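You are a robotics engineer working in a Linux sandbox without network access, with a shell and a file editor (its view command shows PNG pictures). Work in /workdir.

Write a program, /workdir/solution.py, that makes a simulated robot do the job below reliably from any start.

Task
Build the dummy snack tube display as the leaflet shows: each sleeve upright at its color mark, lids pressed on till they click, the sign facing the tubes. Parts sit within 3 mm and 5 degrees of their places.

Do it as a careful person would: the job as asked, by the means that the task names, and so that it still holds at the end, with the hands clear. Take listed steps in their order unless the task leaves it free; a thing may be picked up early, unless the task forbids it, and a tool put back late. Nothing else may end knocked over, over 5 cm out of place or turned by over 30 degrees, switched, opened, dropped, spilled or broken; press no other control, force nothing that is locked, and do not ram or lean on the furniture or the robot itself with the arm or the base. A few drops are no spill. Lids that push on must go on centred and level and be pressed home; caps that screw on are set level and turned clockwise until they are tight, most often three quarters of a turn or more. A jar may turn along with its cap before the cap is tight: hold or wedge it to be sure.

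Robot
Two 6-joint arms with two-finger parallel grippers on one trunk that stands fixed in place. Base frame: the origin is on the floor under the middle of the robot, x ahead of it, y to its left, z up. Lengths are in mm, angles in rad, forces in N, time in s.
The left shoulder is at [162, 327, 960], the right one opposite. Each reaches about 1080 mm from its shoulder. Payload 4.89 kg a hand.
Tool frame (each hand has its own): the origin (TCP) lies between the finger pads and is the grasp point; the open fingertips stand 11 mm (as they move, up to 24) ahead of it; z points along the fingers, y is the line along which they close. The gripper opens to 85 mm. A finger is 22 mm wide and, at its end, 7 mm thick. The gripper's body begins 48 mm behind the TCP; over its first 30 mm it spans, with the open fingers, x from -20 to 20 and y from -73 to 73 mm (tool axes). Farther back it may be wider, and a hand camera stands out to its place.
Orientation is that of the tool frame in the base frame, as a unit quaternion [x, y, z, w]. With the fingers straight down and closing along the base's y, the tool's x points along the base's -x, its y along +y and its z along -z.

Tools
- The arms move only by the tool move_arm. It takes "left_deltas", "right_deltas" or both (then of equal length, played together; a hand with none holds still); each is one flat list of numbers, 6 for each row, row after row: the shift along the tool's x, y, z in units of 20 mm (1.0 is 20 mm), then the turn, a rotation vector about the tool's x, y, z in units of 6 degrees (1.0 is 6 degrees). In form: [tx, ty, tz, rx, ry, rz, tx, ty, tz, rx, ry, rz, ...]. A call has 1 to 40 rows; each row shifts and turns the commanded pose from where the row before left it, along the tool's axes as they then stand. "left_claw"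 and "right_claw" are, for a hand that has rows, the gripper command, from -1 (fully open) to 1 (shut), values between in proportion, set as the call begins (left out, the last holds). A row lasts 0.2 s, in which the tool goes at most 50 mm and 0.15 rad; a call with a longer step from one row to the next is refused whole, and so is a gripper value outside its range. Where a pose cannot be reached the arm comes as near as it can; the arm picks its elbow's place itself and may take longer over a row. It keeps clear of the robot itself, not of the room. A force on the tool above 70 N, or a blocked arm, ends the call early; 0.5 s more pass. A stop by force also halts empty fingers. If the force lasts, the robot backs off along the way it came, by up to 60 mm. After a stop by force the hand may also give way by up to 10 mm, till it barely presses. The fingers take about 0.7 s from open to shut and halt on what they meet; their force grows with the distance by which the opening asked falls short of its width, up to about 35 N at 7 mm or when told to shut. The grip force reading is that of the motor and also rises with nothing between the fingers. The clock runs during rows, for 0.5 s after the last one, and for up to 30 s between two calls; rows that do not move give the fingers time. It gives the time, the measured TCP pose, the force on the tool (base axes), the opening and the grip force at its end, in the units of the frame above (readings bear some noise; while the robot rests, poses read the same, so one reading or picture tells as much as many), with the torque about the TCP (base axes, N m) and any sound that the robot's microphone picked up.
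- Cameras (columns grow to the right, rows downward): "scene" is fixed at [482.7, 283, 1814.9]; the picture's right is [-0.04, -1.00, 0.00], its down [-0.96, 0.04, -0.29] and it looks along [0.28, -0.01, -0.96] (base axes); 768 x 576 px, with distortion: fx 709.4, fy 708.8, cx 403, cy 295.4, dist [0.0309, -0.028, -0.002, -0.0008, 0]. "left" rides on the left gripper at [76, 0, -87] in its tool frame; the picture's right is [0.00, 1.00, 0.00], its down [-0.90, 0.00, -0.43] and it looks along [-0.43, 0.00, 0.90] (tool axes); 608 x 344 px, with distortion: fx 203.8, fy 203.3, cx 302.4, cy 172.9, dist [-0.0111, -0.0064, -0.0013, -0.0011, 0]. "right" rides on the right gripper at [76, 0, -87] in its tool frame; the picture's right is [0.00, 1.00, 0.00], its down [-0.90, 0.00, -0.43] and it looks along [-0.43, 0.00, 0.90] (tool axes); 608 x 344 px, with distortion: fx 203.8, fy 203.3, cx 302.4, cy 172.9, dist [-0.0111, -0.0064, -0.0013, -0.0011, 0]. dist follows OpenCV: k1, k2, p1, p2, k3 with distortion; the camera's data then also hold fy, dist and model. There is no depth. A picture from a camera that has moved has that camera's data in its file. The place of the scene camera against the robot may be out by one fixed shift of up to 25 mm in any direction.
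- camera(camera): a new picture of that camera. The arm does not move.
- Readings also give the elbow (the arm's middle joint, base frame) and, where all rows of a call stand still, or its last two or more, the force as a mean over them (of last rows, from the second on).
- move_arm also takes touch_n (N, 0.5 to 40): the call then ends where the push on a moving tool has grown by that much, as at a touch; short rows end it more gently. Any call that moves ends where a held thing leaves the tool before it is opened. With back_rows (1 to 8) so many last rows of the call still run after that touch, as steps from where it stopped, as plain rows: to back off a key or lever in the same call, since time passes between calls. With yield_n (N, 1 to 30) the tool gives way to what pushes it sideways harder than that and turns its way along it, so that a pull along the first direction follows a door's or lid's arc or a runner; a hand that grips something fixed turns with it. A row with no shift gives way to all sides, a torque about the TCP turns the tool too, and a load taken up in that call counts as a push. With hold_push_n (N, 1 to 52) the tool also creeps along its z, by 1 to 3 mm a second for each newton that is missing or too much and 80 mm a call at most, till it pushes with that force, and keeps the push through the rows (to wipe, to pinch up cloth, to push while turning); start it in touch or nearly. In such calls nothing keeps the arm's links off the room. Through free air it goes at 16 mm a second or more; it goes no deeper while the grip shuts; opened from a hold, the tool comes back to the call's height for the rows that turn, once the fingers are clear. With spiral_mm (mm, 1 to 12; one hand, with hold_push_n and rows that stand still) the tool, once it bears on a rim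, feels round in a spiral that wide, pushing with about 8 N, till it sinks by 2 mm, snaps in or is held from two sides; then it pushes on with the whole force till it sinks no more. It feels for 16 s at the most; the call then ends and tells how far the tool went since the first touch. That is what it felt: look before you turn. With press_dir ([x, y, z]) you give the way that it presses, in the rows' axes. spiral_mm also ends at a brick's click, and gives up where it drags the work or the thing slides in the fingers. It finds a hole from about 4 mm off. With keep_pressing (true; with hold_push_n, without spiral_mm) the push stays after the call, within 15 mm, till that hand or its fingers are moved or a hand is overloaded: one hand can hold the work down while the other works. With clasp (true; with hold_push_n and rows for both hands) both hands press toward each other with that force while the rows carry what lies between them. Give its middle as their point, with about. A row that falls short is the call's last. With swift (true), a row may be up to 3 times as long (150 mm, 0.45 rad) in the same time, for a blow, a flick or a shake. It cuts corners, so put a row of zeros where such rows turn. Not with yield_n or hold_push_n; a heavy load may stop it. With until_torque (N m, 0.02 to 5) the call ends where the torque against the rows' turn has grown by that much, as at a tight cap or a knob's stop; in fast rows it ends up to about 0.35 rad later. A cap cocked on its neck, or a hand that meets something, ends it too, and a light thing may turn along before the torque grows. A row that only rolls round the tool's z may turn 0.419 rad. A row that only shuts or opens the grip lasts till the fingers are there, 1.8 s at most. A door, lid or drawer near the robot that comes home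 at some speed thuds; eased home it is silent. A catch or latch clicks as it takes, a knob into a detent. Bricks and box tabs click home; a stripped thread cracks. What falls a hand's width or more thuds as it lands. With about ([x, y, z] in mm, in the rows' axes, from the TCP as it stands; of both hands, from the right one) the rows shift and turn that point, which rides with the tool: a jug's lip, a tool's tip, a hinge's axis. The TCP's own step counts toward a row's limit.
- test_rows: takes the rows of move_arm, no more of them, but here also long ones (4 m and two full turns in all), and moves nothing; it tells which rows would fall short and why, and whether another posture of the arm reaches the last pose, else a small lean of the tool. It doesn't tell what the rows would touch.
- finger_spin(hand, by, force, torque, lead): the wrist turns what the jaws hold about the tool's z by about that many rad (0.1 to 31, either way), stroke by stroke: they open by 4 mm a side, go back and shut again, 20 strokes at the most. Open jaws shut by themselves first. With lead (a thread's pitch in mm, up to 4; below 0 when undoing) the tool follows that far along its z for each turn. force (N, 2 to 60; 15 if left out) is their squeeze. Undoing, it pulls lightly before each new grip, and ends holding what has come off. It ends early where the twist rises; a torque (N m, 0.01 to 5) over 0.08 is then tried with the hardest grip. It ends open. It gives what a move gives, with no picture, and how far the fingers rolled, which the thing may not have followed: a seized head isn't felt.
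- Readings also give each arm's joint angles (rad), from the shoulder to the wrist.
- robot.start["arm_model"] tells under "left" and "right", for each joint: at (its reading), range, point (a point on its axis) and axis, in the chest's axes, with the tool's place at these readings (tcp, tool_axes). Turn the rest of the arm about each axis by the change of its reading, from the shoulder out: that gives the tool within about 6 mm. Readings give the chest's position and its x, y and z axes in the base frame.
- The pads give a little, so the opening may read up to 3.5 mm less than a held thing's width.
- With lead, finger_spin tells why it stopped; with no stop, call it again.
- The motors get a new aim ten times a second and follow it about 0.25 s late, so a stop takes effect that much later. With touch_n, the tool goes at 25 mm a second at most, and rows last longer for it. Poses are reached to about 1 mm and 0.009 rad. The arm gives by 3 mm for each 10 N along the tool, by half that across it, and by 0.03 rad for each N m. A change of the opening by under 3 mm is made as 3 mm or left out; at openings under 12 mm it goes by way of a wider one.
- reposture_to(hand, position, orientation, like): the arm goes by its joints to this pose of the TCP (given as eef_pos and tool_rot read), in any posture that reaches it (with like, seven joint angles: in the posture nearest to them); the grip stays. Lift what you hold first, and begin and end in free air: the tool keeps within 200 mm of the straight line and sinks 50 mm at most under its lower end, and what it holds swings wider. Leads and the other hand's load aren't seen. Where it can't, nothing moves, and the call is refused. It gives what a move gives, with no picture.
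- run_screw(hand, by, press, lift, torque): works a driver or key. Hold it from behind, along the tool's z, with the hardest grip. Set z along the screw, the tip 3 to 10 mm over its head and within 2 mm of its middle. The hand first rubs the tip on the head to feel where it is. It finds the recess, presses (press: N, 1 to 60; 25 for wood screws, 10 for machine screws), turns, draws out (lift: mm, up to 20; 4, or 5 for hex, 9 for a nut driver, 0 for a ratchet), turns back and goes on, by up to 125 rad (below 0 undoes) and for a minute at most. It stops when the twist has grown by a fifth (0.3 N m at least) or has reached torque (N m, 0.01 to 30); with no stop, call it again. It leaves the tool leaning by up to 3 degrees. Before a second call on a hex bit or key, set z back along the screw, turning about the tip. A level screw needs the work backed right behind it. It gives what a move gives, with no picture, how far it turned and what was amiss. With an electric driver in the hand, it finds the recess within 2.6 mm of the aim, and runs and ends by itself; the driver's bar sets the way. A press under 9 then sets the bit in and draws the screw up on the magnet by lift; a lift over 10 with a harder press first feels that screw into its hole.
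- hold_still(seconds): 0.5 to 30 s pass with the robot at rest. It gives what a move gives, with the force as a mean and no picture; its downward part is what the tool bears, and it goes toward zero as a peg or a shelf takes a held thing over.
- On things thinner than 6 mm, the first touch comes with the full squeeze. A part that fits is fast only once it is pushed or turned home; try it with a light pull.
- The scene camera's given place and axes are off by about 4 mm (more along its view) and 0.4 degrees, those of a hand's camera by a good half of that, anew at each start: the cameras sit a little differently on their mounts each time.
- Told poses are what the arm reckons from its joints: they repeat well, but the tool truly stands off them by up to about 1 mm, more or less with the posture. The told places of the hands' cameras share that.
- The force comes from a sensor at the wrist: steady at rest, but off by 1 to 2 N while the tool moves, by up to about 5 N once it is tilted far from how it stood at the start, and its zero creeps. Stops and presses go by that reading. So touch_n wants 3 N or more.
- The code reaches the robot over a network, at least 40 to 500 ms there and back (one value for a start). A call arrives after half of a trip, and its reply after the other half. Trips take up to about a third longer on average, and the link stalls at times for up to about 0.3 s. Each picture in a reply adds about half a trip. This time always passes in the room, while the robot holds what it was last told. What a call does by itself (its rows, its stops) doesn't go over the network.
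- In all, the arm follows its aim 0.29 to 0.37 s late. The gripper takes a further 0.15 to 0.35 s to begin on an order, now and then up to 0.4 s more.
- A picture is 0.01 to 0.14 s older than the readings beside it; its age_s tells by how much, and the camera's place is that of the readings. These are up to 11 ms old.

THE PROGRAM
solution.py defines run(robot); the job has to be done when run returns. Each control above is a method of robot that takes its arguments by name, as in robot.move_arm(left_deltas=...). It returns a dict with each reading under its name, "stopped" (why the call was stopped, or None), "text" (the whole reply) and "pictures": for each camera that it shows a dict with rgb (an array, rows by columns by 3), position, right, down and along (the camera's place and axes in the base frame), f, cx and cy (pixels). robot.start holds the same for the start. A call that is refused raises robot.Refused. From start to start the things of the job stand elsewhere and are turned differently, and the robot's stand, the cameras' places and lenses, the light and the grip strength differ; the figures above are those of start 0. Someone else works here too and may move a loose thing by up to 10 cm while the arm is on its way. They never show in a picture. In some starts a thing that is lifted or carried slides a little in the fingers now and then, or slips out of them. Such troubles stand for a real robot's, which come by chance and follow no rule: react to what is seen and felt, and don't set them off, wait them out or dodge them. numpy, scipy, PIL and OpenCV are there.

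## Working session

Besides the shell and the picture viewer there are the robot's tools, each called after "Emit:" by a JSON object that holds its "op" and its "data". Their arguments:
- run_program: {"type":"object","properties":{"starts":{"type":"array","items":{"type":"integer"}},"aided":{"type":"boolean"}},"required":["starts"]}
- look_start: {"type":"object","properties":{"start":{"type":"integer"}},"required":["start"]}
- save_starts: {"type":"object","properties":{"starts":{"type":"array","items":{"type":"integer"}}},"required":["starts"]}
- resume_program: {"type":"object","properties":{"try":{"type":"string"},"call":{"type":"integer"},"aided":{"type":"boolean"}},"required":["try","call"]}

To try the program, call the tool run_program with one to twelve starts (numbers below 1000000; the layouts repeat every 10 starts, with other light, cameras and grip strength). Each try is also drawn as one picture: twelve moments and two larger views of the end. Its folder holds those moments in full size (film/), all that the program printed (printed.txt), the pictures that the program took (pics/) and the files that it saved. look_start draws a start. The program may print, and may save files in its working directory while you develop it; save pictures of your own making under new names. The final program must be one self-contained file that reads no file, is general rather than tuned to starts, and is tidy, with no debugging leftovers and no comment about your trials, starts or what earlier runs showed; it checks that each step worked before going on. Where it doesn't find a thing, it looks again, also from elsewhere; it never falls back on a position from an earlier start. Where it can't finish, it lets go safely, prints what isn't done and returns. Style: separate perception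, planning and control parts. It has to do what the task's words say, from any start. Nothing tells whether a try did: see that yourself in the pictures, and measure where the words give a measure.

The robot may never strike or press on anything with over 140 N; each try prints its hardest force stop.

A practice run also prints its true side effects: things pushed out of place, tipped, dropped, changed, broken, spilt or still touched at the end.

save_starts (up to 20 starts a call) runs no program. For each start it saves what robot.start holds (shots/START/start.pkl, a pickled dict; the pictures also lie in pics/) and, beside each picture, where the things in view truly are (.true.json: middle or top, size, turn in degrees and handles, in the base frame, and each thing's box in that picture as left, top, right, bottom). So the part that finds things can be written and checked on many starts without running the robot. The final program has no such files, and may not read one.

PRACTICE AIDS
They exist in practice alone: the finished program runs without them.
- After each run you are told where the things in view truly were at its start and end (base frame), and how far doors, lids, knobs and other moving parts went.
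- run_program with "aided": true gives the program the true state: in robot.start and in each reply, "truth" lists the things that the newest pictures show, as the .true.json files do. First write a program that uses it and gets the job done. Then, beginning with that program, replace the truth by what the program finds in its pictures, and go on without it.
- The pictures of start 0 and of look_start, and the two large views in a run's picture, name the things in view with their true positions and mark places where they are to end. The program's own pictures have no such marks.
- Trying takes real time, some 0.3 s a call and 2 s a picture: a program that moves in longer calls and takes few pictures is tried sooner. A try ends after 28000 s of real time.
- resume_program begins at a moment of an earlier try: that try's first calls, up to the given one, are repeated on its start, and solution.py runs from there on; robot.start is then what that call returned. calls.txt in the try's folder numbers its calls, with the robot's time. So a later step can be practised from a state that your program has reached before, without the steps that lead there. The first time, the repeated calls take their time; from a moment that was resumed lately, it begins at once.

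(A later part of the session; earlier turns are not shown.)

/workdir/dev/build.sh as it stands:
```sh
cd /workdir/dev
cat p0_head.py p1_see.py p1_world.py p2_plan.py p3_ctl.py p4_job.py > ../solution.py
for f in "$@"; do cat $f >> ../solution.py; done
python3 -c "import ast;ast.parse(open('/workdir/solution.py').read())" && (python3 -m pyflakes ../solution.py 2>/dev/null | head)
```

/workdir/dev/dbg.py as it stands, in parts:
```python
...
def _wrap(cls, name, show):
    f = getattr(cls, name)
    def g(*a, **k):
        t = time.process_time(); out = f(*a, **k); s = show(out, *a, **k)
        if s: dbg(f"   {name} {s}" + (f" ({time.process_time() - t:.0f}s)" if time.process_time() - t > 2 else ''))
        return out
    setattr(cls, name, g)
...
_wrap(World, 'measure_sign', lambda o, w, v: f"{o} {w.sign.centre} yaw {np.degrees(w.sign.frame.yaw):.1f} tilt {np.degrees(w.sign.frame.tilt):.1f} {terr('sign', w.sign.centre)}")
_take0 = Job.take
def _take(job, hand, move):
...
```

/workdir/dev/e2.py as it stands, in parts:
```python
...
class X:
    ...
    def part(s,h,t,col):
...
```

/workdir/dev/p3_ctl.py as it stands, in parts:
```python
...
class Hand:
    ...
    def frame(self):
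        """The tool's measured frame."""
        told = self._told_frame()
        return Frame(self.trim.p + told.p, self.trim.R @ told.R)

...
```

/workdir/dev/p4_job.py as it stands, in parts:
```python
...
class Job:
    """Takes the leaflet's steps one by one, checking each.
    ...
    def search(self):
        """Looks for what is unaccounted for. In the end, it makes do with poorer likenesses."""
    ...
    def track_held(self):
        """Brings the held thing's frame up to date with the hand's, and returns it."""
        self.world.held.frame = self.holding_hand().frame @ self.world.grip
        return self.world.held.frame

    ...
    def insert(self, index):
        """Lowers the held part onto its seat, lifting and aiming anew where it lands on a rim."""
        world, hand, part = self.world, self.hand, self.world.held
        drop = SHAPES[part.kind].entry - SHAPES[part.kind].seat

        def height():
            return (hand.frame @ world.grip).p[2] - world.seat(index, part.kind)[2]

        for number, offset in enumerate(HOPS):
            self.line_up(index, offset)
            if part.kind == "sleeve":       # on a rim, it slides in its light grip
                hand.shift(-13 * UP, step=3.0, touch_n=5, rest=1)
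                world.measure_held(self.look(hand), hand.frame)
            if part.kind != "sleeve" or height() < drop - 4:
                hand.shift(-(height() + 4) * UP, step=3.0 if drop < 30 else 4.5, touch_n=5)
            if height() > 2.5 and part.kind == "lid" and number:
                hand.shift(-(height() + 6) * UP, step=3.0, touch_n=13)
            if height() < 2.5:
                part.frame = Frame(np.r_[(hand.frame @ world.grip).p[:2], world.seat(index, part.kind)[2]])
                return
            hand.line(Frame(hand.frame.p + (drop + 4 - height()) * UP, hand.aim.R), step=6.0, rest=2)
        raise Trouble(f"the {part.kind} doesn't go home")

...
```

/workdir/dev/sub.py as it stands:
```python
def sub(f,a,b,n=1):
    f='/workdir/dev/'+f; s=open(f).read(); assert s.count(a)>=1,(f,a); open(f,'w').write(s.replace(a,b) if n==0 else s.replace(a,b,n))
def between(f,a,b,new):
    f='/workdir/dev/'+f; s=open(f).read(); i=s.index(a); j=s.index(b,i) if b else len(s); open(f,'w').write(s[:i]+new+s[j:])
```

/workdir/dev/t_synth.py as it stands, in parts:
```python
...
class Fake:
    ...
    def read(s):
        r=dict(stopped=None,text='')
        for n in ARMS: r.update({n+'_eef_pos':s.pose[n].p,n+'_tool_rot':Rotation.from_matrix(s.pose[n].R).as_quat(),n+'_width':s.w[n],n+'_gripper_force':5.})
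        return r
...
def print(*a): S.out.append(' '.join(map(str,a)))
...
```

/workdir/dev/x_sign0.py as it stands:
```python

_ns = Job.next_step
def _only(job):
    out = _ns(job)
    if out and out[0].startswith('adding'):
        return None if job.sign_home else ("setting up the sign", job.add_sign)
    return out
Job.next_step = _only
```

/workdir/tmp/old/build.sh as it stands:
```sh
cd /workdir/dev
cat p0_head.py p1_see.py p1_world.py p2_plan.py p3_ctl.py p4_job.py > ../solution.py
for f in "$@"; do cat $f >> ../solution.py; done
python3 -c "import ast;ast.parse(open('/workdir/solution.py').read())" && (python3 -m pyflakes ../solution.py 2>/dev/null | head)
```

```bash
cd /workdir; for d in runs/050_*; do echo $d $(grep -h "true sign in slot" $d/trace.txt | tail -1) $(grep -h "sign_lean" $d/trace.txt | uniq | tr '\n' ' '); done; cd dev; python3 - <<'E'
from sub import *
sub('p4_job.py', "return (hand.frame @ world.grip).p[2] - world.seat", "return self.track_held().p[2] - world.seat")
sub('p4_job.py', "np.r_[(hand.frame @ world.grip).p[:2], world.seat", "np.r_[part.frame.p[:2], world.seat")
sub('dbg.py', "_take0 = Job.take", "_wrap(Job, 'lower_sign', lambda o, *a: f'{o:.1f}')\n_take0 = Job.take")
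E
sed -n '/def insert(self/,/def add_part/p' p4_job.py; sh build.sh dbg.py x_sign0.py
```

```text
runs/050_start220 true sign in slot [-0.4 -0. 0. ] tilt 0 sign_lean -4.3 foot [-0.1 0.8 0.3] sign_lean -0.3 foot [-0.2 -0.1 -0.1]
runs/050_start221 true sign in slot [14.4 7.5 -5. ] tilt 7
runs/050_start222 true sign in slot [ 0. -1. 0.] tilt 1 sign_lean -2.2 foot [-0.1 0.4 0.3] sign_lean 3.4 foot [-0.2 0. 0.5] sign_lean -1.3 foot [-0.1 0.2 0.4]
runs/050_start223 true sign in slot [ 0.2 -1. 0. ] tilt 0 sign_lean 4.2 foot [-0.1 -0.3 0.1] sign_lean -0.9 foot [-0.3 0.5 -0. ]
runs/050_start225 true sign in slot [-0.3 -0.3 0. ] tilt 0 sign_lean 0.4 foot [-0.7 0. -0.3]
runs/050_start226 true sign in slot [-0.6 -1.9 0. ] tilt 1 sign_lean -1.7 foot [-0.3 1. 0. ]
runs/050_start227
runs/050_start228 true sign in slot [ 0.2 -0.8 0. ] tilt 0 sign_lean -0.2 foot [0.4 0.3 0.2]
    def insert(self, index):
        """Lowers the held part onto its seat, lifting and aiming anew where it lands on a rim."""
        world, hand, part = self.world, self.hand, self.world.held
        drop = SHAPES[part.kind].entry - SHAPES[part.kind].seat

        def height():
            return self.track_held().p[2] - world.seat(index, part.kind)[2]

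        for number, offset in enumerate(HOPS):
            self.line_up(index, offset)
            if part.kind == "sleeve":       # on a rim, it slides in its light grip
                hand.shift(-13 * UP, step=3.0, touch_n=5, rest=1)
                world.measure_held(self.look(hand), hand.frame)
            if part.kind != "sleeve" or height() < drop - 4:
                hand.shift(-(height() + 4) * UP, step=3.0 if drop < 30 else 4.5, touch_n=5)
            if height() > 2.5 and part.kind == "lid" and number:
                hand.shift(-(height() + 6) * UP, step=3.0, touch_n=13)
            if height() < 2.5:
                part.frame = Frame(np.r_[part.frame.p[:2], world.seat(index, part.kind)[2]])
                return
            hand.line(Frame(hand.frame.p + (drop + 4 - height()) * UP, hand.aim.R), step=6.0, rest=2)
        raise Trouble(f"the {part.kind} doesn't go home")

    def add_part(self, kind):
```

Emit:
{"op": "run_program", "data": {"starts": [221,227], "aided": true}}

```text
start 221: the program ran to its end; ended at 251 s after 91 calls; force stops 0; side effects: none; picture: runs/051_start221/film.png
truly, at the start (base frame, mm): display stand middle [766.0, 323.0, 751.0], turned 139.0 degrees; ballast weight middle [652.0, 117.0, 754.0], turned -93.0 degrees; wooden core middle [744.0, 671.0, 781.0], turned 74.0 degrees; green sleeve middle [775.0, 570.0, 783.0], turned 13.0 degrees; ballast weight middle [967.0, 257.0, 754.0], turned 4.0 degrees; wooden core middle [856.0, 672.0, 781.0], turned 107.0 degrees; pink sleeve middle [954.0, 567.0, 783.0], turned 56.0 degrees; ballast weight middle [981.0, 132.0, 754.0], turned 146.0 degrees; wooden core middle [981.0, 396.0, 781.0], turned 44.0 degrees; blue sleeve middle [690.0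, 515.0, 783.0], turned 151.0 degrees; display sign middle [877.0, -129.0, 835.0], turned -172.0 degrees; tube lid middle [745.0, -54.0, 747.0], turned 19.0 degrees; tube lid middle [800.0, 105.0, 747.0], turned -21.0 degrees; tube lid middle [882.0, 6.0, 747.0], turned -92.0 degrees
truly, at the end (base frame, mm): display stand middle [766.0, 323.0, 751.0], turned 139.0 degrees; ballast weight middle [652.0, 117.0, 754.0], turned -93.0 degrees; wooden core middle [744.0, 671.0, 781.0], turned 74.0 degrees; green sleeve middle [775.0, 570.0, 783.0], turned 13.0 degrees; ballast weight middle [967.0, 257.0, 754.0], turned 4.0 degrees; wooden core middle [856.0, 672.0, 781.0], turned 107.0 degrees; pink sleeve middle [954.0, 567.0, 783.0], turned 56.0 degrees; ballast weight middle [981.0, 132.0, 754.0], turned 146.0 degrees; wooden core middle [981.0, 396.0, 781.0], turned 44.0 degrees; blue sleeve middle [690.0, 515.0, 783.0], turned 151.0 degrees; display sign middle [738.0, 290.0, 836.0], turned 139.0 degrees; tube lid middle [745.0, -54.0, 747.0], turned 19.0 degrees; tube lid middle [800.0, 105.0, 747.0], turned -21.0 degrees; tube lid middle [882.0, 6.0, 747.0], turned -92.0 degrees
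Not done: weight 1, weight 2, weight 3, core 1, core 2, core 3, sleeve 1, sleeve 2, sleeve 3, lid 1, lid 2, lid 3, the press on lid 1, the press on lid 2, the press on lid 3.
t=251 cpu=26 pics=37

start 227: the program ran to its end; ended at 326 s after 148 calls; force stops 0; side effects: none; picture: runs/051_start227/film.png
truly, at the start (base frame, mm): display stand middle [849.0, -453.0, 751.0], turned -98.0 degrees; ballast weight middle [751.0, -673.0, 754.0], turned 38.0 degrees; wooden core middle [608.0, -425.0, 781.0], turned 50.0 degrees; green sleeve middle [1053.0, -161.0, 783.0], turned 81.0 degrees; ballast weight middle [709.0, -306.0, 754.0], turned -92.0 degrees; wooden core middle [789.0, -208.0, 781.0], turned 12.0 degrees; pink sleeve middle [938.0, -234.0, 783.0], turned -98.0 degrees; ballast weight middle [475.0, -781.0, 754.0], turned -132.0 degrees; wooden core middle [1079.0, -256.0, 781.0], turned 105.0 degrees; blue sleeve middle [890.0, -134.0, 783.0], turned -68.0 degrees; display sign middle [510.0, -690.0, 835.0], turned 137.0 degrees; tube lid middle [542.0, -522.0, 747.0], turned -70.0 degrees; tube lid middle [632.0, -603.0, 747.0], turned 138.0 degrees; tube lid middle [786.0, -767.0, 747.0], turned 162.0 degrees; sign rest middle [512.0, -687.0, 750.0], turned -133.0 degrees
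truly, at the end (base frame, mm): display stand middle [849.0, -453.0, 751.0], turned -98.0 degrees; ballast weight middle [751.0, -673.0, 754.0], turned 38.0 degrees; wooden core middle [608.0, -425.0, 781.0], turned 50.0 degrees; green sleeve middle [1053.0, -161.0, 783.0], turned 81.0 degrees; ballast weight middle [709.0, -306.0, 754.0], turned -92.0 degrees; wooden core middle [789.0, -208.0, 781.0], turned 12.0 degrees; pink sleeve middle [938.0, -234.0, 783.0], turned -98.0 degrees; ballast weight middle [475.0, -781.0, 754.0], turned -132.0 degrees; wooden core middle [1079.0, -256.0, 781.0], turned 105.0 degrees; blue sleeve middle [890.0, -134.0, 783.0], turned -68.0 degrees; display sign middle [894.0, -460.0, 836.0], turned -98.0 degrees; tube lid middle [542.0, -522.0, 747.0], turned -70.0 degrees; tube lid middle [632.0, -603.0, 747.0], turned 138.0 degrees; tube lid middle [786.0, -767.0, 747.0], turned 162.0 degrees; sign rest middle [512.0, -687.0, 750.0], turned -133.0 degrees; mold panel middle [316.0, -911.0, 773.0], turned -45.0 degrees
Not done: weight 1, weight 2, weight 3, core 1, core 2, core 3, sleeve 1, sleeve 2, sleeve 3, lid 1, lid 2, lid 3, the press on lid 1, the press on lid 2, the press on lid 3.
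t=326 cpu=37 pics=63
```

```bash
cd /workdir; awk '/grip_sign/{s=1} s' runs/051_start221/trace.txt | grep -v "^ #" | sed 's/ e\[.*F\[/ F[/' | cut -c1-150 | head -60; grep -v "^ \. " runs/051_start227/trace.txt | awk '/finding all/{s=1} s' | cut -c1-130 | head -16; grep "sign_lean\|lower_sign" runs/051_start227/trace.txt; grep "true sign in" runs/051_start227/trace.txt | tail -1
```

```text
 . 121.6 fetch_sign/grip_sign l n21 open=40 p[ 777.3 -148.9  965.1] F[2.4 1.4 0.6] T[-19  34  -8] w40.4/0.0  
   measure_sign True [ 876.8 -130.5  836.5] yaw -172.1 tilt 1.8 err[-0.2 -1.5  1.5] tilt 2
 . 126.0 fetch_sign/grip_sign l n4 touch=6 p[ 803.8 -143.   917.6] F[1.5 1.1 0.9] T[-16  24  -7] w40.4/0.1  
 . 128.0 fetch_sign/grip_sign l n2  p[ 803.7 -143.4  917.8] F[1.3 1.2 0.8] T[-17  22  -8] w40.4/0.1  
 . 130.3 fetch_sign/grip_sign l n3 open=0 p[ 803.8 -143.5  917.7] F[1.4 0.7 0.8] T[-16  22  -7] w2.8/33.8  
 . 133.9 fetch_sign/carry l n8  p[ 803.7 -143.1  969.7] F[ 1.9  1.4 -0.2] T[-18  30 -11] w2.8/33.7  
 . 143.0 fetch_sign/carry l n40  p[697.  217.9 971.3] F[-0.5  0.7 -0.4] T[ -2 -12   7] w2.8/33.9  
 . 148.0 fetch_sign/carry l n19  p[678.  347.9 969.5] F[1.9 1.7 1.4] T[ -6  36 -23] w2.8/34.1  
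 . 156.2 measure_sign_in_hand/look_at r n36  p[ 644.3  177.  1010.2] F[ 0.2 -0.9  0.6] T[6 4 9] w85.2/0.0  
   register True [2.1 0.3 1.3]
   measure_held None same err[1.  0.1 1.9] tilt 5
   measure_stand True [768.3 321.6 740.9] 139.17 err[ 2.3 -1.4  1.4] tilt 0
 . 164.0 find_sign_in_hand/line_up_sign l n3  p[681.4 347.7 969.4] F[1.2 1.9 1.8] T[ -5  31 -21] w2.8/33.9  
   measure_stand True [768.2 321.5 740.9] 139.17 err[ 2.2 -1.5  1.4] tilt 0
 . 166.3 find_sign_in_hand/line_up_sign l n3  p[681.4 346.9 970. ] F[1.  2.  1.5] T[ -8  26 -19] w2.8/33.8  
   measure_stand True [767.9 321.7 740.8] 139.27 err[ 1.9 -1.3  1.3] tilt 0
 . 172.6 find_sign_in_hand/lower_sign l n40 touch=3 p[679.6 347.4 937.6] F[1.8 1.2 2.9] T[  3  36 -18] w2.8/33.8 TOUCH 
   lower_sign 1.1
 . 174.4 insert_sign/find_sign_in_hand l n4  p[679.6 347.2 942.9] F[1.8 1.4 1.1] T[ -4  33 -22] w2.8/33.7  
   true sign in slot [ 1.3 -7.9 30. ] tilt 5
   measure_stand True [768.3 321.7 740.8] 139.22 err[ 2.3 -1.3  1.3] tilt 0
 . 177.0 insert_sign/line_up_sign l n4  p[676.2 341.7 939.2] F[1.9 1.6 1.5] T[ -3  37 -22] w2.8/34.1  
   true sign in slot [ 0.3 -0.7 27. ] tilt 5
   measure_stand True [768.6 321.7 740.9] 139.25 err[ 2.6 -1.3  1.4] tilt 0
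 . 180.7 insert_sign/lower_sign l n10 touch=3 p[676.  342.  929.5] F[2.1 1.6 2.3] T[  1  45 -23] w2.8/33.9  
   lower_sign -7.1
   true sign in slot [ 0.3 -0.7 17. ] tilt 5
 . 183.0 add_sign/insert_sign l n4 touch=5 p[670.6 346.6 930. ] F[1.4 1.9 1.3] T[ -7  30 -22] w2.8/33.8  
 . 185.9 add_sign/insert_sign l n9 touch=5 p[681.4 337.  928.2] F[1.  1.3 1. ] T[ -7  24 -15] w2.8/33.9  
 . 187.3 add_sign/insert_sign l n2  p[682.3 336.  928. ] F[0.8 2.5 1.2] T[ -6  35 -19] w2.8/34.0  
 . 189.6 add_sign/insert_sign l n7 touch=5 p[681.8 336.3 919.4] F[1.  1.4 1.9] T[  0  31 -14] w2.8/33.7 TOUCH 
   true sign in slot [-1.1 -0.6  0. ] tilt 0
 . 191.9 measure_sign_in_hand/look_at r n3  p[ 645.5  175.9 1011. ] F[-0.1 -1.   1. ] T[5 3 8] w85.2/0.0  
   true sign in slot [-1.1 -0.6  0. ] tilt 0
   register True [ 1.6 -0.8  2.5]
   measure_held None same err[ 1.1 -0.2  2.6] tilt 0
 . 194.9 add_sign/steady_sign l n3 open=24 p[682.9 336.5 919.8] F[1.7 1.2 2.1] T[ -4  30 -16] w24.0/0.1  
   true sign in slot [-0.5 -2.8  0. ] tilt 2
 . 199.3 add_sign/steady_sign l n14  p[672.1 323.8 919.8] F[1.9 1.2 1.8] T[ -4  32 -17] w24.0/0.1  
   true sign in slot [-0.8  3.6  0. ] tilt 2
 . 202.0 add_sign/steady_sign l n5  p[670.1 322.  919.7] F[2.2 2.3 1.3] T[-11  23 -19] w24.0/0.5  
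   true sign in slot [-0.8  3.6  0. ] tilt 3
 . 204.6 add_sign/steady_sign l n5  p[671.4 323.5 919.4] F[1.6 1.3 1.9] T[ -6  28 -17] w24.0/0.0  
   true sign in slot [-0.8  3.6  0. ] tilt 3
 . 207.6 add_sign/steady_sign l n7  p[680.4 334.1 919.6] F[0.6 1.3 2. ] T[ -6  17 -12] w24.0/0.0  
   true sign in slot [-0.8  3.6  0. ] tilt 3
 . 210.9 add_sign/steady_sign l n9  p[684.8 338.1 919.7] F[1.8 0.3 1.8] T[  5  30 -12] w24.0/0.1  
   true sign in slot [-0.1  2.9  0. ] tilt 2
 . 216.0 add_sign/steady_sign l n17  p[688.7 344.5 919.8] F[2.4 1.  1.6] T[ -5  36 -19] w24.0/0.0  
   true sign in slot [-0.4 -1.4  0. ] tilt 0
 . 218.8 add_sign/steady_sign l n6  p[688.  342.1 919.7] F[2.  1.5 1.6] T[-10  31 -19] w24.0/0.0  
   true sign in slot [-0.5 -2.8  0. ] tilt 1
 . 221.6 add_sign/steady_sign l n6  p[682.  335.5 919.5] F[1.4 1.5 1.8] T[ -8  25 -16] w24.0/0.0  
 . 223.8 add_sign/steady_sign l n6  p[662.9 352.1 962.9] F[2.2 1.4 2.5] T[ -4  38 -20] w24.0/0.0  
 . 232.1 add_sign/park r n36 open=85 p[ 374.3 -634.9 1100.1] F[ 0.7 -0.3  0.2] T[ 3 11  0] w85.2/0.0  
 . 241.0 inspect_sign/look_at l n39  p[ 762.8  355.8 1017.9] F[0.1 0.3 1.3] T[ 2 -3  1] w24.0/0.0  
   true sign in slot [-0.5 -2.8  0. ] tilt 1
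   register True [-0.3  0.2  0.6]
 . 244.4 inspect_sign/look_at l n9  p[ 805.5  312.4 1017.6] F[-0.1  0.3 -0.7] T[-6  3  3] w24.0/0.2  
   true sign in slot [-0.5 -2.8  0. ] tilt 1
--- step 1 call 29: finding all things
 # 13 scene search/views_of_table cpu 20
   survey LACKING  (2s)
 # 14 right views_of_table/look_at cpu 22
   survey st(850,-454) le(1077,-578,t30) re(514,-686) si(514,-686) li(542,-522) li(634,-603) li(787,-767) co(790,-207) slg(1054,-1
 # 15 right examine/look_at cpu 23
 # 16 right examine/look_at cpu 23
 # 17 right examine/look_at cpu 23
   locate True n3 weight  [ 475.6 -781.2  755.4] tilt 0 err[ 0.6 -0.2  1.4] tilt 0 (9s)
--- step 2 call 40: adding a weight
 # 18 right inspect_sign/look_at cpu 33
 # 19 right inspect_sign/look_at cpu 33
   measure_sign True [ 511.  -689.9  836. ] yaw 137.2 tilt 1.9 err[1.  0.1 1. ] tilt 2
 # 20 right fetch_sign/grip_sign cpu 34
   measure_sign True [ 511.2 -689.8  836.3] yaw 137.1 tilt 1.7 err[1.2 0.2 1.3] tilt 2
 # 21 right fetch_sign/grip_sign cpu 34
 . 173.4 find_sign_in_hand/lower_sign r n40 touch=3 p[ 899.5 -382.5  938.5] e[ 0.5 -0.7 28. ] r[ 2 -1  0] F[0.  0.2 1.5] T[3 0 0] w2.9/24.4 TOUCH 
   lower_sign 0.2
 . 180.4 insert_sign/lower_sign r n10 touch=3 p[ 906.8 -382.8  931.2] e[-0.1 -0.2 -0.2] r[ 1 -1  0] F[-0.4  0.3  0.2] T[-2 -6  4] w2.9/23.8  
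   lower_sign -7.1
   sign_lean -3.0 foot [ 0.5  0.6 -0.1]
   sign_lean -3.0 foot [ 0.5  0.6 -0.1]
   sign_lean 3.5 foot [ 0.4  0.3 -0.1]
   sign_lean 3.5 foot [ 0.4  0.3 -0.1]
   sign_lean -1.0 foot [ 0.4  0.2 -0.1]
   sign_lean -1.0 foot [ 0.4  0.2 -0.1]
   true sign in slot [ 0.7 -0.5  0. ] tilt 1
```

```bash
cd /workdir; python3 - <<'E'
import glob,re
for f in sorted(glob.glob('runs/04[18]_*/trace.txt')+glob.glob('runs/05[01]_*/trace.txt')):
    L=open(f).read().split('\n'); seq=[]; cur=None; out=[]
    for i,l in enumerate(L):
        if 'steady_sign' in l and 'open=24' in l: cur=[]; seq.append(cur)
        if l.startswith(' #') and cur is not None and ('steady_sign' in l or 'inspect_sign' in l) and 'true sign' in L[i+1]:
            m=re.search(r'\[\s*(\S+)\s+(\S+)\s+(\S+?)\s*\] tilt (\d+)',L[i+1]); cur.append(f"{float(m[2]):.1f}")
        if 'sign_lean' in l and cur is not None: cur.append('M'+l.split()[1]); cur=None
    for c in seq: print(f.split('/')[1].replace('_start',':'),' '.join(c))
E
```

```text
041:60 1.0 3.0 5.0 4.0 4.0 3.0 -2.0 -2.0 -2.0 -2.0 M-2.0
041:61 -1.4 3.6 3.6 3.6 3.6 2.2 -1.4 -1.4 -1.4 -1.4 M-1.0
041:62 -4.0 3.0 5.0 4.0 4.0 3.0 -1.0 -1.0 -1.0 -1.0 M-1.3
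041:63 4.0 4.0 4.0 4.0 4.0 2.0 -1.0 -1.0 -1.0 -1.0 M-1.2
041:64 3.3 3.3 4.3 3.3 3.3 2.0 -1.1 -1.1 -1.1 -1.1 M-0.9
041:65 2.0 2.0 4.2 3.3 3.3 3.3 -1.6 -1.6 -1.6 -1.6 -1.6 -1.6
041:65 -1.6 3.3 4.2 3.3 3.3 2.0 -1.6 -2.5 -2.5 -2.5 -2.5 -2.5
041:65 4.2 4.2 4.2 4.2 4.2 2.8 -1.6 -3.0 -3.0 -3.0 -3.0 -3.0
041:65 -3.0 2.8 4.2 4.2 4.2 2.0 -1.6 -1.6 -1.6 -1.6 -1.6 M-1.6
041:66 -3.9 4.2 5.2 4.2 4.2 3.1 -1.9 -1.9 -1.9 -1.9 M-2.2
041:67 0.3 3.4 4.4 4.4 4.4 2.5 -0.7 -0.7 -0.7 -0.7 M-1.0
041:68 0.6 3.5 4.9 4.1 4.1 2.7 -0.8 -0.8 -0.8 -0.8 M-1.1
041:69 3.3 3.3 4.5 3.3 3.3 2.3 -1.8 -1.8 -1.8 -1.8 M-1.4
048:23 4.0 4.0 4.0 4.0 4.0 2.0 -2.0 -2.0 -2.0 -2.0 M-1.5
048:30 4.0 4.0 4.0 4.0 4.0 2.0 -1.0 -1.0 -1.0 -1.0 M-1.2
048:34 -2.0 3.3 3.3 3.3 3.3 2.4 -2.0 -2.0 -2.0 -2.0 M-1.1
048:67 1.6 2.6 4.6 4.6 4.6 2.6 -1.4 -1.4 -1.4 -1.4 M-1.1
050:220 -4.0 -4.0 -4.0 -4.0 -4.0 -4.0 -4.0 -4.0 -4.0 -4.0 M-4.3
050:220 -4.0 4.0 5.0 4.0 4.0 4.0 -0.0 -0.0 -0.0 -0.0 M-0.3
050:222 -2.0 -2.0 -2.0 -2.0 -2.0 -2.0 -2.0 -2.0 -2.0 -2.0 M-2.2
050:222 -2.0 4.0 5.0 4.0 4.0 4.0 -0.0 1.0 4.0 4.0 M3.4
050:222 4.0 4.0 5.0 4.0 4.0 3.0 -1.0 -1.0 -1.0 -1.0 M-1.3
050:223 -4.0 3.0 4.0 4.0 4.0 3.0 -0.0 -0.0 4.0 4.0 M4.2
050:223 4.0 4.0 4.0 4.0 4.0 3.0 -1.0 -1.0 -1.0 -1.0 M-0.9
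050:225 -1.6 2.8 4.2 4.2 4.2 2.0 -0.8 -0.3 -0.3 -0.3 M0.4
050:226 -3.9 3.2 4.2 4.2 4.2 3.2 0.1 -1.9 -1.9 -1.9 M-1.7
050:228 -3.6 3.5 4.9 4.2 4.2 3.5 -0.8 -0.8 -0.8 -0.8 M-0.2
051:221 -2.8 3.6 3.6 3.6 3.6 2.9 -1.4 -2.8 -2.8 -2.8 M-1.7
051:227 4.6 4.6 4.6 4.6 4.6 3.6 -2.5 -2.5 -2.5 -2.5 M-3.0
051:227 -2.5 3.6 4.6 4.6 4.6 3.6 0.6 1.6 3.6 3.6 M3.5
051:227 3.6 3.6 4.6 4.6 4.6 3.6 -0.5 -0.5 -0.5 -0.5 M-1.0
```

```bash
cd /workdir; for r in 050_start220 050_start222; do awk '/grip_sign.*open=0/{s=1} s' runs/$r/trace.txt | grep -v "^ #\|measure_stand" | sed 's/ e\[.*F\[/ F[/' | cut -c1-150 | head -26; echo; done
```

```text
 . 139.4 fetch_sign/grip_sign l n3 open=0 p[ 762.8 -132.3  916.9] F[0.1 0.1 0.4] T[3 8 7] w2.8/35.6  
 . 142.3 fetch_sign/carry l n4  p[ 763.3 -132.4  941.6] F[ 0.1 -0.2 -0.1] T[0 9 3] w2.8/35.7  
 . 148.0 fetch_sign/carry l n23  p[859.2 215.3 947. ] F[ 0.1 -1.2 -0.3] T[ 8  2 -3] w2.8/35.6  
 . 156.9 measure_sign_in_hand/look_at r n38  p[667.9 227.6 953.7] F[ 0.6 -0.6 -1.5] T[ 13 -12  11] w85.2/0.1  
   true sign in slot [ 0.6  1.  36. ] tilt 5
   register True [ 1.3 -0.  -2.4]
   measure_held None same err[-0.2  0.4  0.1] tilt 5
   true sign in slot [ 1.6  0.9 36. ] tilt 5
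 . 160.4 insert_sign/line_up_sign l n4  p[858.4 212.6 940. ] F[ 0.2 -0.7 -0.1] T[ 1  3 -1] w2.8/35.8  
   true sign in slot [ 2.6 -0.1 29. ] tilt 5
 . 164.3 add_sign/insert_sign l n10 touch=3 p[858.4 212.8 929.7] F[ 0.  -0.8  0.2] T[ 2  0 -3] w2.8/35.9  
   true sign in slot [ 2.6 -0.1 19. ] tilt 5
 . 167.1 add_sign/insert_sign l n4 touch=5 p[858.3 206.8 930.1] F[0.  0.6 0.1] T[38  8 -3] w2.8/36.0  
 . 170.2 add_sign/insert_sign l n10 touch=5 p[857.6 222.2 927.9] F[ 0.3  0.4 -0.7] T[37  0 -1] w2.8/36.5  
 . 171.9 add_sign/insert_sign l n2  p[857.8 223.5 927.8] F[ 0.  -0.3 -0.6] T[19  0  0] w2.8/35.8  
 . 174.6 add_sign/insert_sign l n7 touch=5 p[857.5 223.5 918. ] F[ 0.2 -0.7  1. ] T[ 8  5 -1] w2.8/36.2 TOUCH 
   true sign in slot [-0.4 -0.   0. ] tilt 0
 . 176.9 measure_sign_in_hand/look_at r n4  p[635.7 215.8 990.8] F[ 0.8 -0.5 -1.7] T[ 13 -12  10] w85.2/0.1  ['right hand out of reach, approached as 
   true sign in slot [-0.4 -0.   0. ] tilt 0
   register True [ 0.6 -0.2 -1.7]
   measure_held None same err[-0.1  0.5 -0.4] tilt 0
 . 179.9 add_sign/steady_sign l n3 open=24 p[857.9 223.6 917.8] F[ 0.5 -1.   0.7] T[11 10 -1] w24.0/0.0  
   true sign in slot [-0.5 -4.   0. ] tilt 3
 . 184.3 add_sign/steady_sign l n13  p[857.9 223.5 917.8] F[ 0.3 -0.9  0.7] T[9 8 0] w24.0/0.1  
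   true sign in slot [-0.5 -4.   0. ] tilt 3
 . 190.5 add_sign/steady_sign l n21  p[857.9 223.6 917.8] F[ 0.2 -1.   0.5] T[12  5 -2] w24.0/0.0  

 . 115.4 fetch_sign/grip_sign l n3 open=0 p[ 712.1 -166.8  917.1] F[-0.6  0.1  0.6] T[ -8 -11  -2] w2.8/23.7  
 . 117.2 fetch_sign/carry l n4  p[ 711.8 -166.4  941.5] F[-0.1  0.1 -0.7] T[-5  1 -1] w2.8/24.5  
 . 122.7 fetch_sign/carry l n24  p[865.8 225.9 947.6] F[-0.5 -0.4 -0.1] T[ -1 -11  -5] w2.8/23.6  
 . 131.4 measure_sign_in_hand/look_at r n39  p[678.7 237.2 953.7] F[ 2.2  1.4 -0.2] T[-9 17 -8] w85.2/0.1  
   true sign in slot [ 2. -0. 36.] tilt 5
   register True [-4.7 -2.9 -1.9]
   measure_held None same err[0.4 0.5 0.6] tilt 5
   true sign in slot [ 2. -0. 36.] tilt 5
 . 133.3 insert_sign/line_up_sign l n4  p[865.5 225.  940. ] F[-0.4  0.   0.5] T[-10  -6  -2] w2.8/24.1  
   true sign in slot [ 3. -0. 29.] tilt 5
 . 136.3 add_sign/insert_sign l n10 touch=3 p[865.3 225.3 929.9] F[-0.6  0.1  0.4] T[ -8 -10  -2] w2.8/23.6  
   true sign in slot [ 3. -0. 19.] tilt 5
 . 137.9 add_sign/insert_sign l n4 touch=5 p[864.8 217.8 929.7] F[-1.1  2.5  0.6] T[ 15 -15  -7] w2.8/24.1  
 . 140.6 add_sign/insert_sign l n10 touch=5 p[865.1 234.2 927.7] F[-0.6  1.2 -0.5] T[17 -3 -4] w2.8/24.5  
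 . 141.7 add_sign/insert_sign l n2  p[865.  235.1 927.8] F[-0.3 -0.1 -0.1] T[ 4 -7 -2] w2.8/24.3  
 . 144.0 add_sign/insert_sign l n7 touch=5 p[865.  235.2 918. ] F[-0.5  0.   1.4] T[-3 -9 -1] w2.8/24.1 TOUCH 
   true sign in slot [ 0. -0.  0.] tilt 0
 . 145.3 measure_sign_in_hand/look_at r n4  p[646.7 226.3 992.8] F[ 1.8  1.1 -0.6] T[-6 10 -7] w85.2/0.2  ['right hand out of reach, approached as far
   true sign in slot [ 0. -0.  0.] tilt 0
   register True [-5.4 -3.3 -0.9]
   measure_held None same err[-0.3  0.4  0.1] tilt 0
 . 147.3 add_sign/steady_sign l n3 open=24 p[865.1 235.2 918. ] F[-0.5  0.1  0.5] T[-2 -9 -2] w24.0/0.0  
   true sign in slot [ 0. -2.  0.] tilt 1
 . 150.7 add_sign/steady_sign l n13  p[865.  234.9 918.1] F[-0.5  0.3  0.6] T[-5 -9 -2] w24.0/0.0  
   true sign in slot [ 0. -2.  0.] tilt 1
 . 155.8 add_sign/steady_sign l n21  p[865.  234.9 918.1] F[-0.1  0.   0.8] T[-2 -3 -3] w24.0/0.0  
```

```bash
cd /workdir; grep -c "out of reach" runs/0[45]*/trace.txt | grep -v ":0" | tr '\n' ' '; echo; grep -h "out of reach" runs/04[1-9]*/trace.txt runs/05*/trace.txt | sed 's/ p\[.*\] e\[/ e[/; s/ F\[.*w[0-9]/ /' | cut -c1-260 | awk '{k=$3; if (c[k]++<3) print}' | head -30; awk '/grip_sign.*open=0/{s=1} s' runs/050_start220/trace.txt | grep "^ \. " | sed -n 10,26p | sed 's/ F\[.*w[0-9]/ /' | cut -c1-250
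```

```text
runs/048_start30/trace.txt:1 runs/050_start220/trace.txt:1 runs/050_start222/trace.txt:1 
 . 153.4 measure_sign_in_hand/look_at r n4  e[ 7.3  2.8 -8.5] r[-2 -3 -2] 5.2/0.1  ['right hand out of reach, approached as far as the arm can: row 2 (row 2: the arm would meet the other arm; short by 11.0 mm and 0.0 rad)']
 . 176.9 measure_sign_in_hand/look_at r n4  e[ 6.2  2.2 -7.7] r[-2 -2 -4] 5.2/0.1  ['right hand out of reach, approached as far as the arm can: row 2 (row 2: the arm would meet the other arm; short by 10.0 mm and 0.0 rad)']
 . 145.3 measure_sign_in_hand/look_at r n4  e[ 5.9  1.8 -6.1] r[-4  4 -4] 5.2/0.2  ['right hand out of reach, approached as far as the arm can: row 2 (row 2: the arm would meet the other arm; short by 9.0 mm and 0.0 rad)']
 . 174.6 add_sign/insert_sign l n7 touch=5 p[857.5 223.5 918. ] e[-0.3  0.3  2.8] r[ 1 -3 -2] .8/36.2 TOUCH 
 . 176.9 measure_sign_in_hand/look_at r n4  p[635.7 215.8 990.8] e[ 6.2  2.2 -7.7] r[-2 -2 -4] 5.2/0.1  ['right hand out of reach, approached as far as the arm can: row 2 (row 2: the arm would meet the other arm; short by 10.0 mm and 0.0 rad)']
 . 179.9 add_sign/steady_sign l n3 open=24 p[857.9 223.6 917.8] e[ 0.1  0.1 -0.1] r[ 2  1 -1] 4.0/0.0  
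 . 184.3 add_sign/steady_sign l n13  p[857.9 223.5 917.8] e[-15.2  -0.6   0. ] r[ 2 -1 -1] 4.0/0.1  
 . 190.5 add_sign/steady_sign l n21  p[857.9 223.6 917.8] e[-18.2  -0.7   0. ] r[ 1 -1 -1] 4.0/0.0  
 . 195.9 add_sign/steady_sign l n18  p[857.9 223.6 917.9] e[-15.2  -0.6   0.1] r[ 1 -1 -1] 4.0/0.1  
 . 198.5 add_sign/steady_sign l n3  p[857.8 223.6 917.8] e[-1.8 -0.1  0. ] r[ 1 -1  0] 4.0/0.1  
 . 201.7 add_sign/steady_sign l n7  p[854.  223.3 917.6] e[ 0.4 -0.  -0.2] r[ 1 -1  0] 4.0/0.0  
 . 207.1 add_sign/steady_sign l n17  p[846.1 223.1 917.6] e[-0.5  0.2 -0.3] r[ 1 -1  0] 4.0/0.0  
 . 210.3 add_sign/steady_sign l n7  p[848.7 223.1 917.2] e[ 0.1 -0.1 -0.3] r[1 0 0] 4.0/0.1  
 . 213.3 add_sign/steady_sign l n6  p[858.2 223.5 917.9] e[ 0.5 -0.1  0.3] r[ 1 -1  0] 4.0/0.0  
 . 215.7 add_sign/steady_sign l n6  p[858.1 215.  967.3] e[ 0.1 -0.1  0.4] r[ 1 -1  0] 4.0/0.0  
 . 224.2 add_sign/park r n37 open=85 p[ 377.  -630.4 1094.8] e[ 3.8  4.3 -5.2] r[ 2 -1 -5] 5.2/0.1  
 . 229.4 inspect_sign/look_at l n20  p[ 793.   259.8 1016.3] e[0.8 0.5 0.9] r[-4 -1 -2] 4.0/0.0  
 . 233.0 inspect_sign/look_at l n9  p[ 786.7  320.1 1014.7] e[-0.2 -0.1 -0.7] r[0 1 3] 4.0/0.0  
 . 237.8 add_sign/straddle_sign l n13 open=40 p[857.9 213.9 972.2] e[-0.2 -0.6  0.2] r[-1  3 -2] 0.0/0.0  
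 . 242.1 add_sign/straddle_sign l n4 touch=6 p[857.5 224.5 918.2] e[-0.2  0.4  0.4] r[-4  4 -1] 0.0/0.0  
```

```bash
cd /workdir/dev; sed -n 1,110p p2_plan.py; sed -n 136,213p p2_plan.py
```

```text
# ======================================================================================
# Planning
# ======================================================================================

FLIP = np.diag([-1.0, 1.0, -1.0])


def tool_frames(poses):
    """Places and axes for rows of (x, y, z, yaw, lean, roll).

    With all angles zero the fingers point down and the hand's camera looks along +x. The lean
    is about the closing line: above zero it lowers the camera, below zero it raises it.
    """
    poses = np.atleast_2d(poses)
    axes = Rotation.from_euler("ZYX", poses[:, 3:] * [1, -1, 1]).as_matrix() @ FLIP
    return poses[:, :3], axes


def tool_frame(place, yaw, lean=0.0, roll=0.0):
    places, axes = tool_frames(np.r_[place, yaw, lean, roll])
    return Frame(places[0], axes[0])


def tool_pose(frame):
    axes = frame.R @ FLIP
    return np.r_[frame.p, math.atan2(axes[1, 0], axes[0, 0]), math.asin(np.clip(axes[2, 0], -1, 1)),
                 math.atan2(axes[2, 1], axes[2, 2])]


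LINK_RADII = np.array([50.0, 66.0, 66.0, 66.0, 50.0, 50.0, 50.0, 75.0])
PARKING_BEARINGS = (0.6, 0.9, 0.1)      # the later ones uncover other parts of the table


class Arm:
    """Kinematics of one arm in its elbow-up posture; the left arm mirrors the right one."""

    def __init__(self, name, start):
        model = start["arm_model"][name]
        point, axis = np.array(model["point"]), np.array(model["axis"])
        across = axis[1]
        wrist = point[6] + axis[6] * ((point[5] - point[6]) @ axis[6])

        def span(a, b):
            return np.linalg.norm(b - a - across * ((b - a) @ across))

        self.name = name
        self.mount = np.array(start["chest position"]) + point[0]
        self.mirror = np.array([1.0, -np.sign(point[0][1]), 1.0])
        self.upper, self.fore = span(point[1], point[3]), span(point[3], point[4])
        self.longest = self.upper + self.fore - 4.0
        self.offset = abs((wrist - point[0]) @ across)
        self.link = np.linalg.norm(wrist - point[5])
        self.tool = np.linalg.norm(np.array(model["tcp"]) - wrist)
        self.roll_limit = model["range"][6][1]

    def solve(self, places, axes):
        """For each pose: the reach to spare (mm; below zero it fails), the last joint, the links."""
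        z, x = axes[:, :, 2] * self.mirror, axes[:, :, 0] * self.mirror
        wrist = (places - self.mount) * self.mirror - self.tool * z
        far = np.maximum(np.hypot(wrist[:, 0], wrist[:, 1]), self.offset + 1)
        swing = np.arctan2(wrist[:, 1], wrist[:, 0]) - np.arcsin(self.offset / far)
        out = np.stack([np.cos(swing), np.sin(swing), 0 * swing], 1)
        across = np.cross(UP, out)
        link = unit(np.cross(z, across))
        knee = wrist - self.link * link
        hinge = knee - self.offset * across
        r, h = (hinge * out).sum(1), hinge[:, 2]
        span = np.hypot(r, h)
        bend = np.arccos(np.clip((span ** 2 + self.upper ** 2 - self.fore ** 2) / (2 * span * self.upper), -1, 1))
        rise = np.arctan2(h, r) + bend
        elbow = self.upper * (np.cos(rise)[:, None] * out + np.sin(rise)[:, None] * UP)
        roll = np.arctan2(-(np.cross(z, link) * x).sum(1), -(link * x).sum(1))
        spare = np.minimum.reduce([
            self.longest - span, span - 230.0, r - 120.0,
            150 * (self.roll_limit - 0.02 - np.abs(roll)),
            500 * (0.85 - np.abs((z * across).sum(1))),
            500 * (1.3 - np.abs(swing))])
        links = np.stack([wrist + 55 * z, wrist, knee, hinge, 0.75 * hinge + 0.25 * elbow,
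                          0.5 * (hinge + elbow), 0.25 * hinge + 0.75 * elbow, elbow], 1)
        return spare, roll, links * self.mirror + self.mount

    def body(self, tool, opening):
        """The arm and its hand as balls in the base frame."""
        links = np.vstack([self.solve(tool.p[None], tool.R[None])[2][0], self.mount])
        along = np.linspace(0, len(links) - 1, 41)
        columns = [np.interp(along, np.arange(len(links)), column) for column in (*links.T, np.r_[LINK_RADII, 70.0])]
        return np.vstack([np.stack(columns, 1), tool.carry(hand_balls(opening))])

    def parked(self, bearing=PARKING_BEARINGS[0]):
        """A tool frame high and near the mount, swung outward by the bearing."""
        return tool_frame(self.mount + 380 * heading(-bearing * self.mirror[1]) + 140 * UP, 0.0)

    def bearing(self, place):
        return math.atan2(place[1] - self.mount[1], place[0] - self.mount[0])

    def to_polar(self, pose):
        """(distance, bearing, z, yaw, lean, roll) about the mount, the yaw as the wrist can reach it."""
        distance, bearing = math.dist(pose[:2], self.mount[:2]), self.bearing(pose)
        roll = self.solve(*tool_frames(pose))[1][0]
        middle = bearing - self.mirror[1] * roll
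        return np.r_[distance, bearing, pose[2], middle + wrap(pose[3] - middle), pose[4:]]

    def from_polar(self, polar):
        poses = np.array(np.atleast_2d(polar), float)
        distance, bearing = poses[:, 0].copy(), poses[:, 1].copy()
        poses[:, 0] = self.mount[0] + distance * np.cos(bearing)
        poses[:, 1] = self.mount[1] + distance * np.sin(bearing)
        return poses


FAR = 45.0          # gaps beyond this are not told apart
YAWS = np.radians(np.arange(0, 360, 10))
CAMERA_AIM = unit(np.array([-0.25, 0.0, 0.97]))     # the middle of what the fingers leave free


def arches(a, b):
    """Ways between two polar poses that go up, across and down; the later ones turn the hand near the mount."""
    for distance, z in itertools.product((None, 520.0, 400.0), max(a[2], b[2]) + np.arange(50, 260, 40)):
        rise, fall = ([end, np.r_[end[:2], z, end[3:]]] + [np.r_[distance, end[1], z, end[3], 0, 0]] * bool(distance)
                      for end in (a, b))
        yield rise + fall[::-1]


def cheapest_route(points, costs, passable):
    """The points on a route from the first to the second. Only the legs of the likeliest routes are checked."""
    checked = np.zeros(costs.shape, bool)
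    for _ in range(300):
        before = dijkstra(costs, indices=1, return_predecessors=True)[1]
        if before[0] < 0:
            break
        route = [0]
        while route[-1] != 1:
            route.append(before[route[-1]])
        for i, j in zip(route, route[1:]):
            if not checked[i, j] and not passable(points[[i, j]]):
                costs[i, j] = costs[j, i] = 0
                break
            checked[i, j] = checked[j, i] = True
        else:
            return list(points[route])
    return None


class Planner:
    """Checks poses and finds ways for one arm among obstacles. From a step's third attempt on, its choices vary."""

    def __init__(self, arm, world, obstacles, attempt=0):
        self.arm, self.world, self.attempt = arm, world, attempt
        self.obstacles = {thing: (thing.surface().min(0), thing.surface().max(0)) for thing in obstacles}
        self.random = np.random.default_rng(attempt)

    def without(self, *things):
        return Planner(self.arm, self.world, [thing for thing in self.obstacles if thing not in things], self.attempt)

    def alone(self):
        """For where the other arm will be gone by then."""
        return self.without(*(body for body in self.obstacles if isinstance(body, Body)))

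    def whim(self, count):
        return np.clip(self.attempt - 1, 0, 3) * self.random.random(count)

    def check(self, places, axes, balls):
        """For each pose: the reach to spare, the least gap to any thing, and each ball's height over the table."""
        spare, _, links = self.arm.solve(places, axes)
        centres = np.concatenate([np.einsum("nij,bj->nbi", axes, balls[:, :3]) + places[:, None], links], 1)
        radii = np.broadcast_to(np.r_[balls[:, 3], LINK_RADII], centres.shape[:2])
        heights = centres[..., 2] - radii - self.world.table_z
        low, high = centres - (radii + FAR)[..., None], centres + (radii + FAR)[..., None]
        least, most = low.min((0, 1)), high.max((0, 1))
        gaps = np.full(radii.shape, FAR)
        for thing, (thing_low, thing_high) in self.obstacles.items():
            if (least < thing_high).all() and (most > thing_low).all():
                near = ((low < thing_high) & (high > thing_low)).all(-1)
                gaps[near] = np.minimum(gaps[near], thing.distance(centres[near]) - radii[near])
        return spare, gaps.min(1), heights

    def rate(self, choices, balls):
        """For each choice, a list of tool frames: the least reach to spare and the least gap.

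        The fingertips may come down to the table.
        """
        frames = list(itertools.chain(*choices))
        spare, gaps, heights = self.check(np.array([f.p for f in frames]), np.array([f.R for f in frames]), balls)
        heights[:, :len(balls)] += 12.0 * (balls[:, 3] <= 4)
        gaps = np.minimum(gaps, heights.min(1))
        return spare.reshape(len(choices), -1).min(1), gaps.reshape(len(choices), -1).min(1)
```

```bash
cd /workdir/dev; wc -l p*.py; cat build.sh; grep -n "steadying_strokes" -A28 p2_plan.py | head -80
```

```text
   263 p0_head.py
   504 p1_see.py
   550 p1_world.py
   731 p2_plan.py
   162 p3_ctl.py
   639 p4_job.py
  2849 total
cd /workdir/dev
cat p0_head.py p1_see.py p1_world.py p2_plan.py p3_ctl.py p4_job.py > ../solution.py
for f in "$@"; do cat $f >> ../solution.py; done
python3 -c "import ast;ast.parse(open('/workdir/solution.py').read())" && (python3 -m pyflakes ../solution.py 2>/dev/null | head)
721:def steadying_strokes(slot, tool, opening):
722-    """For open fingers astride the sign in its slot: where to go across the slot, and how far a row.
723-
724-    The slot has play, in which the sign may lean either way. One finger tips it back as far as it
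725-    goes, which brings its foot to the front wall; the other then slowly raises it to that wall.
726-    """
727-    gap = (opening - BOXES["sign"][1]) / 2
728-    tips = slot.to_local(tool.to_world(grid((-11, 11), [0], [fingertip_reach(opening)])))
729-    back, front = gap + 0.45 + (tips[:, 2].min() - SLOT_DEPTH) * math.radians(3.3), -gap - 0.6
730-    return [(back - 3, 1.5), (back, 1.0), (back - 3, 1.0), (front + 13, 3.0), (front + 7, 1.0), (front, 0.5),
731-            (front + 2, 0.5), (0.0, 3.0)]
```

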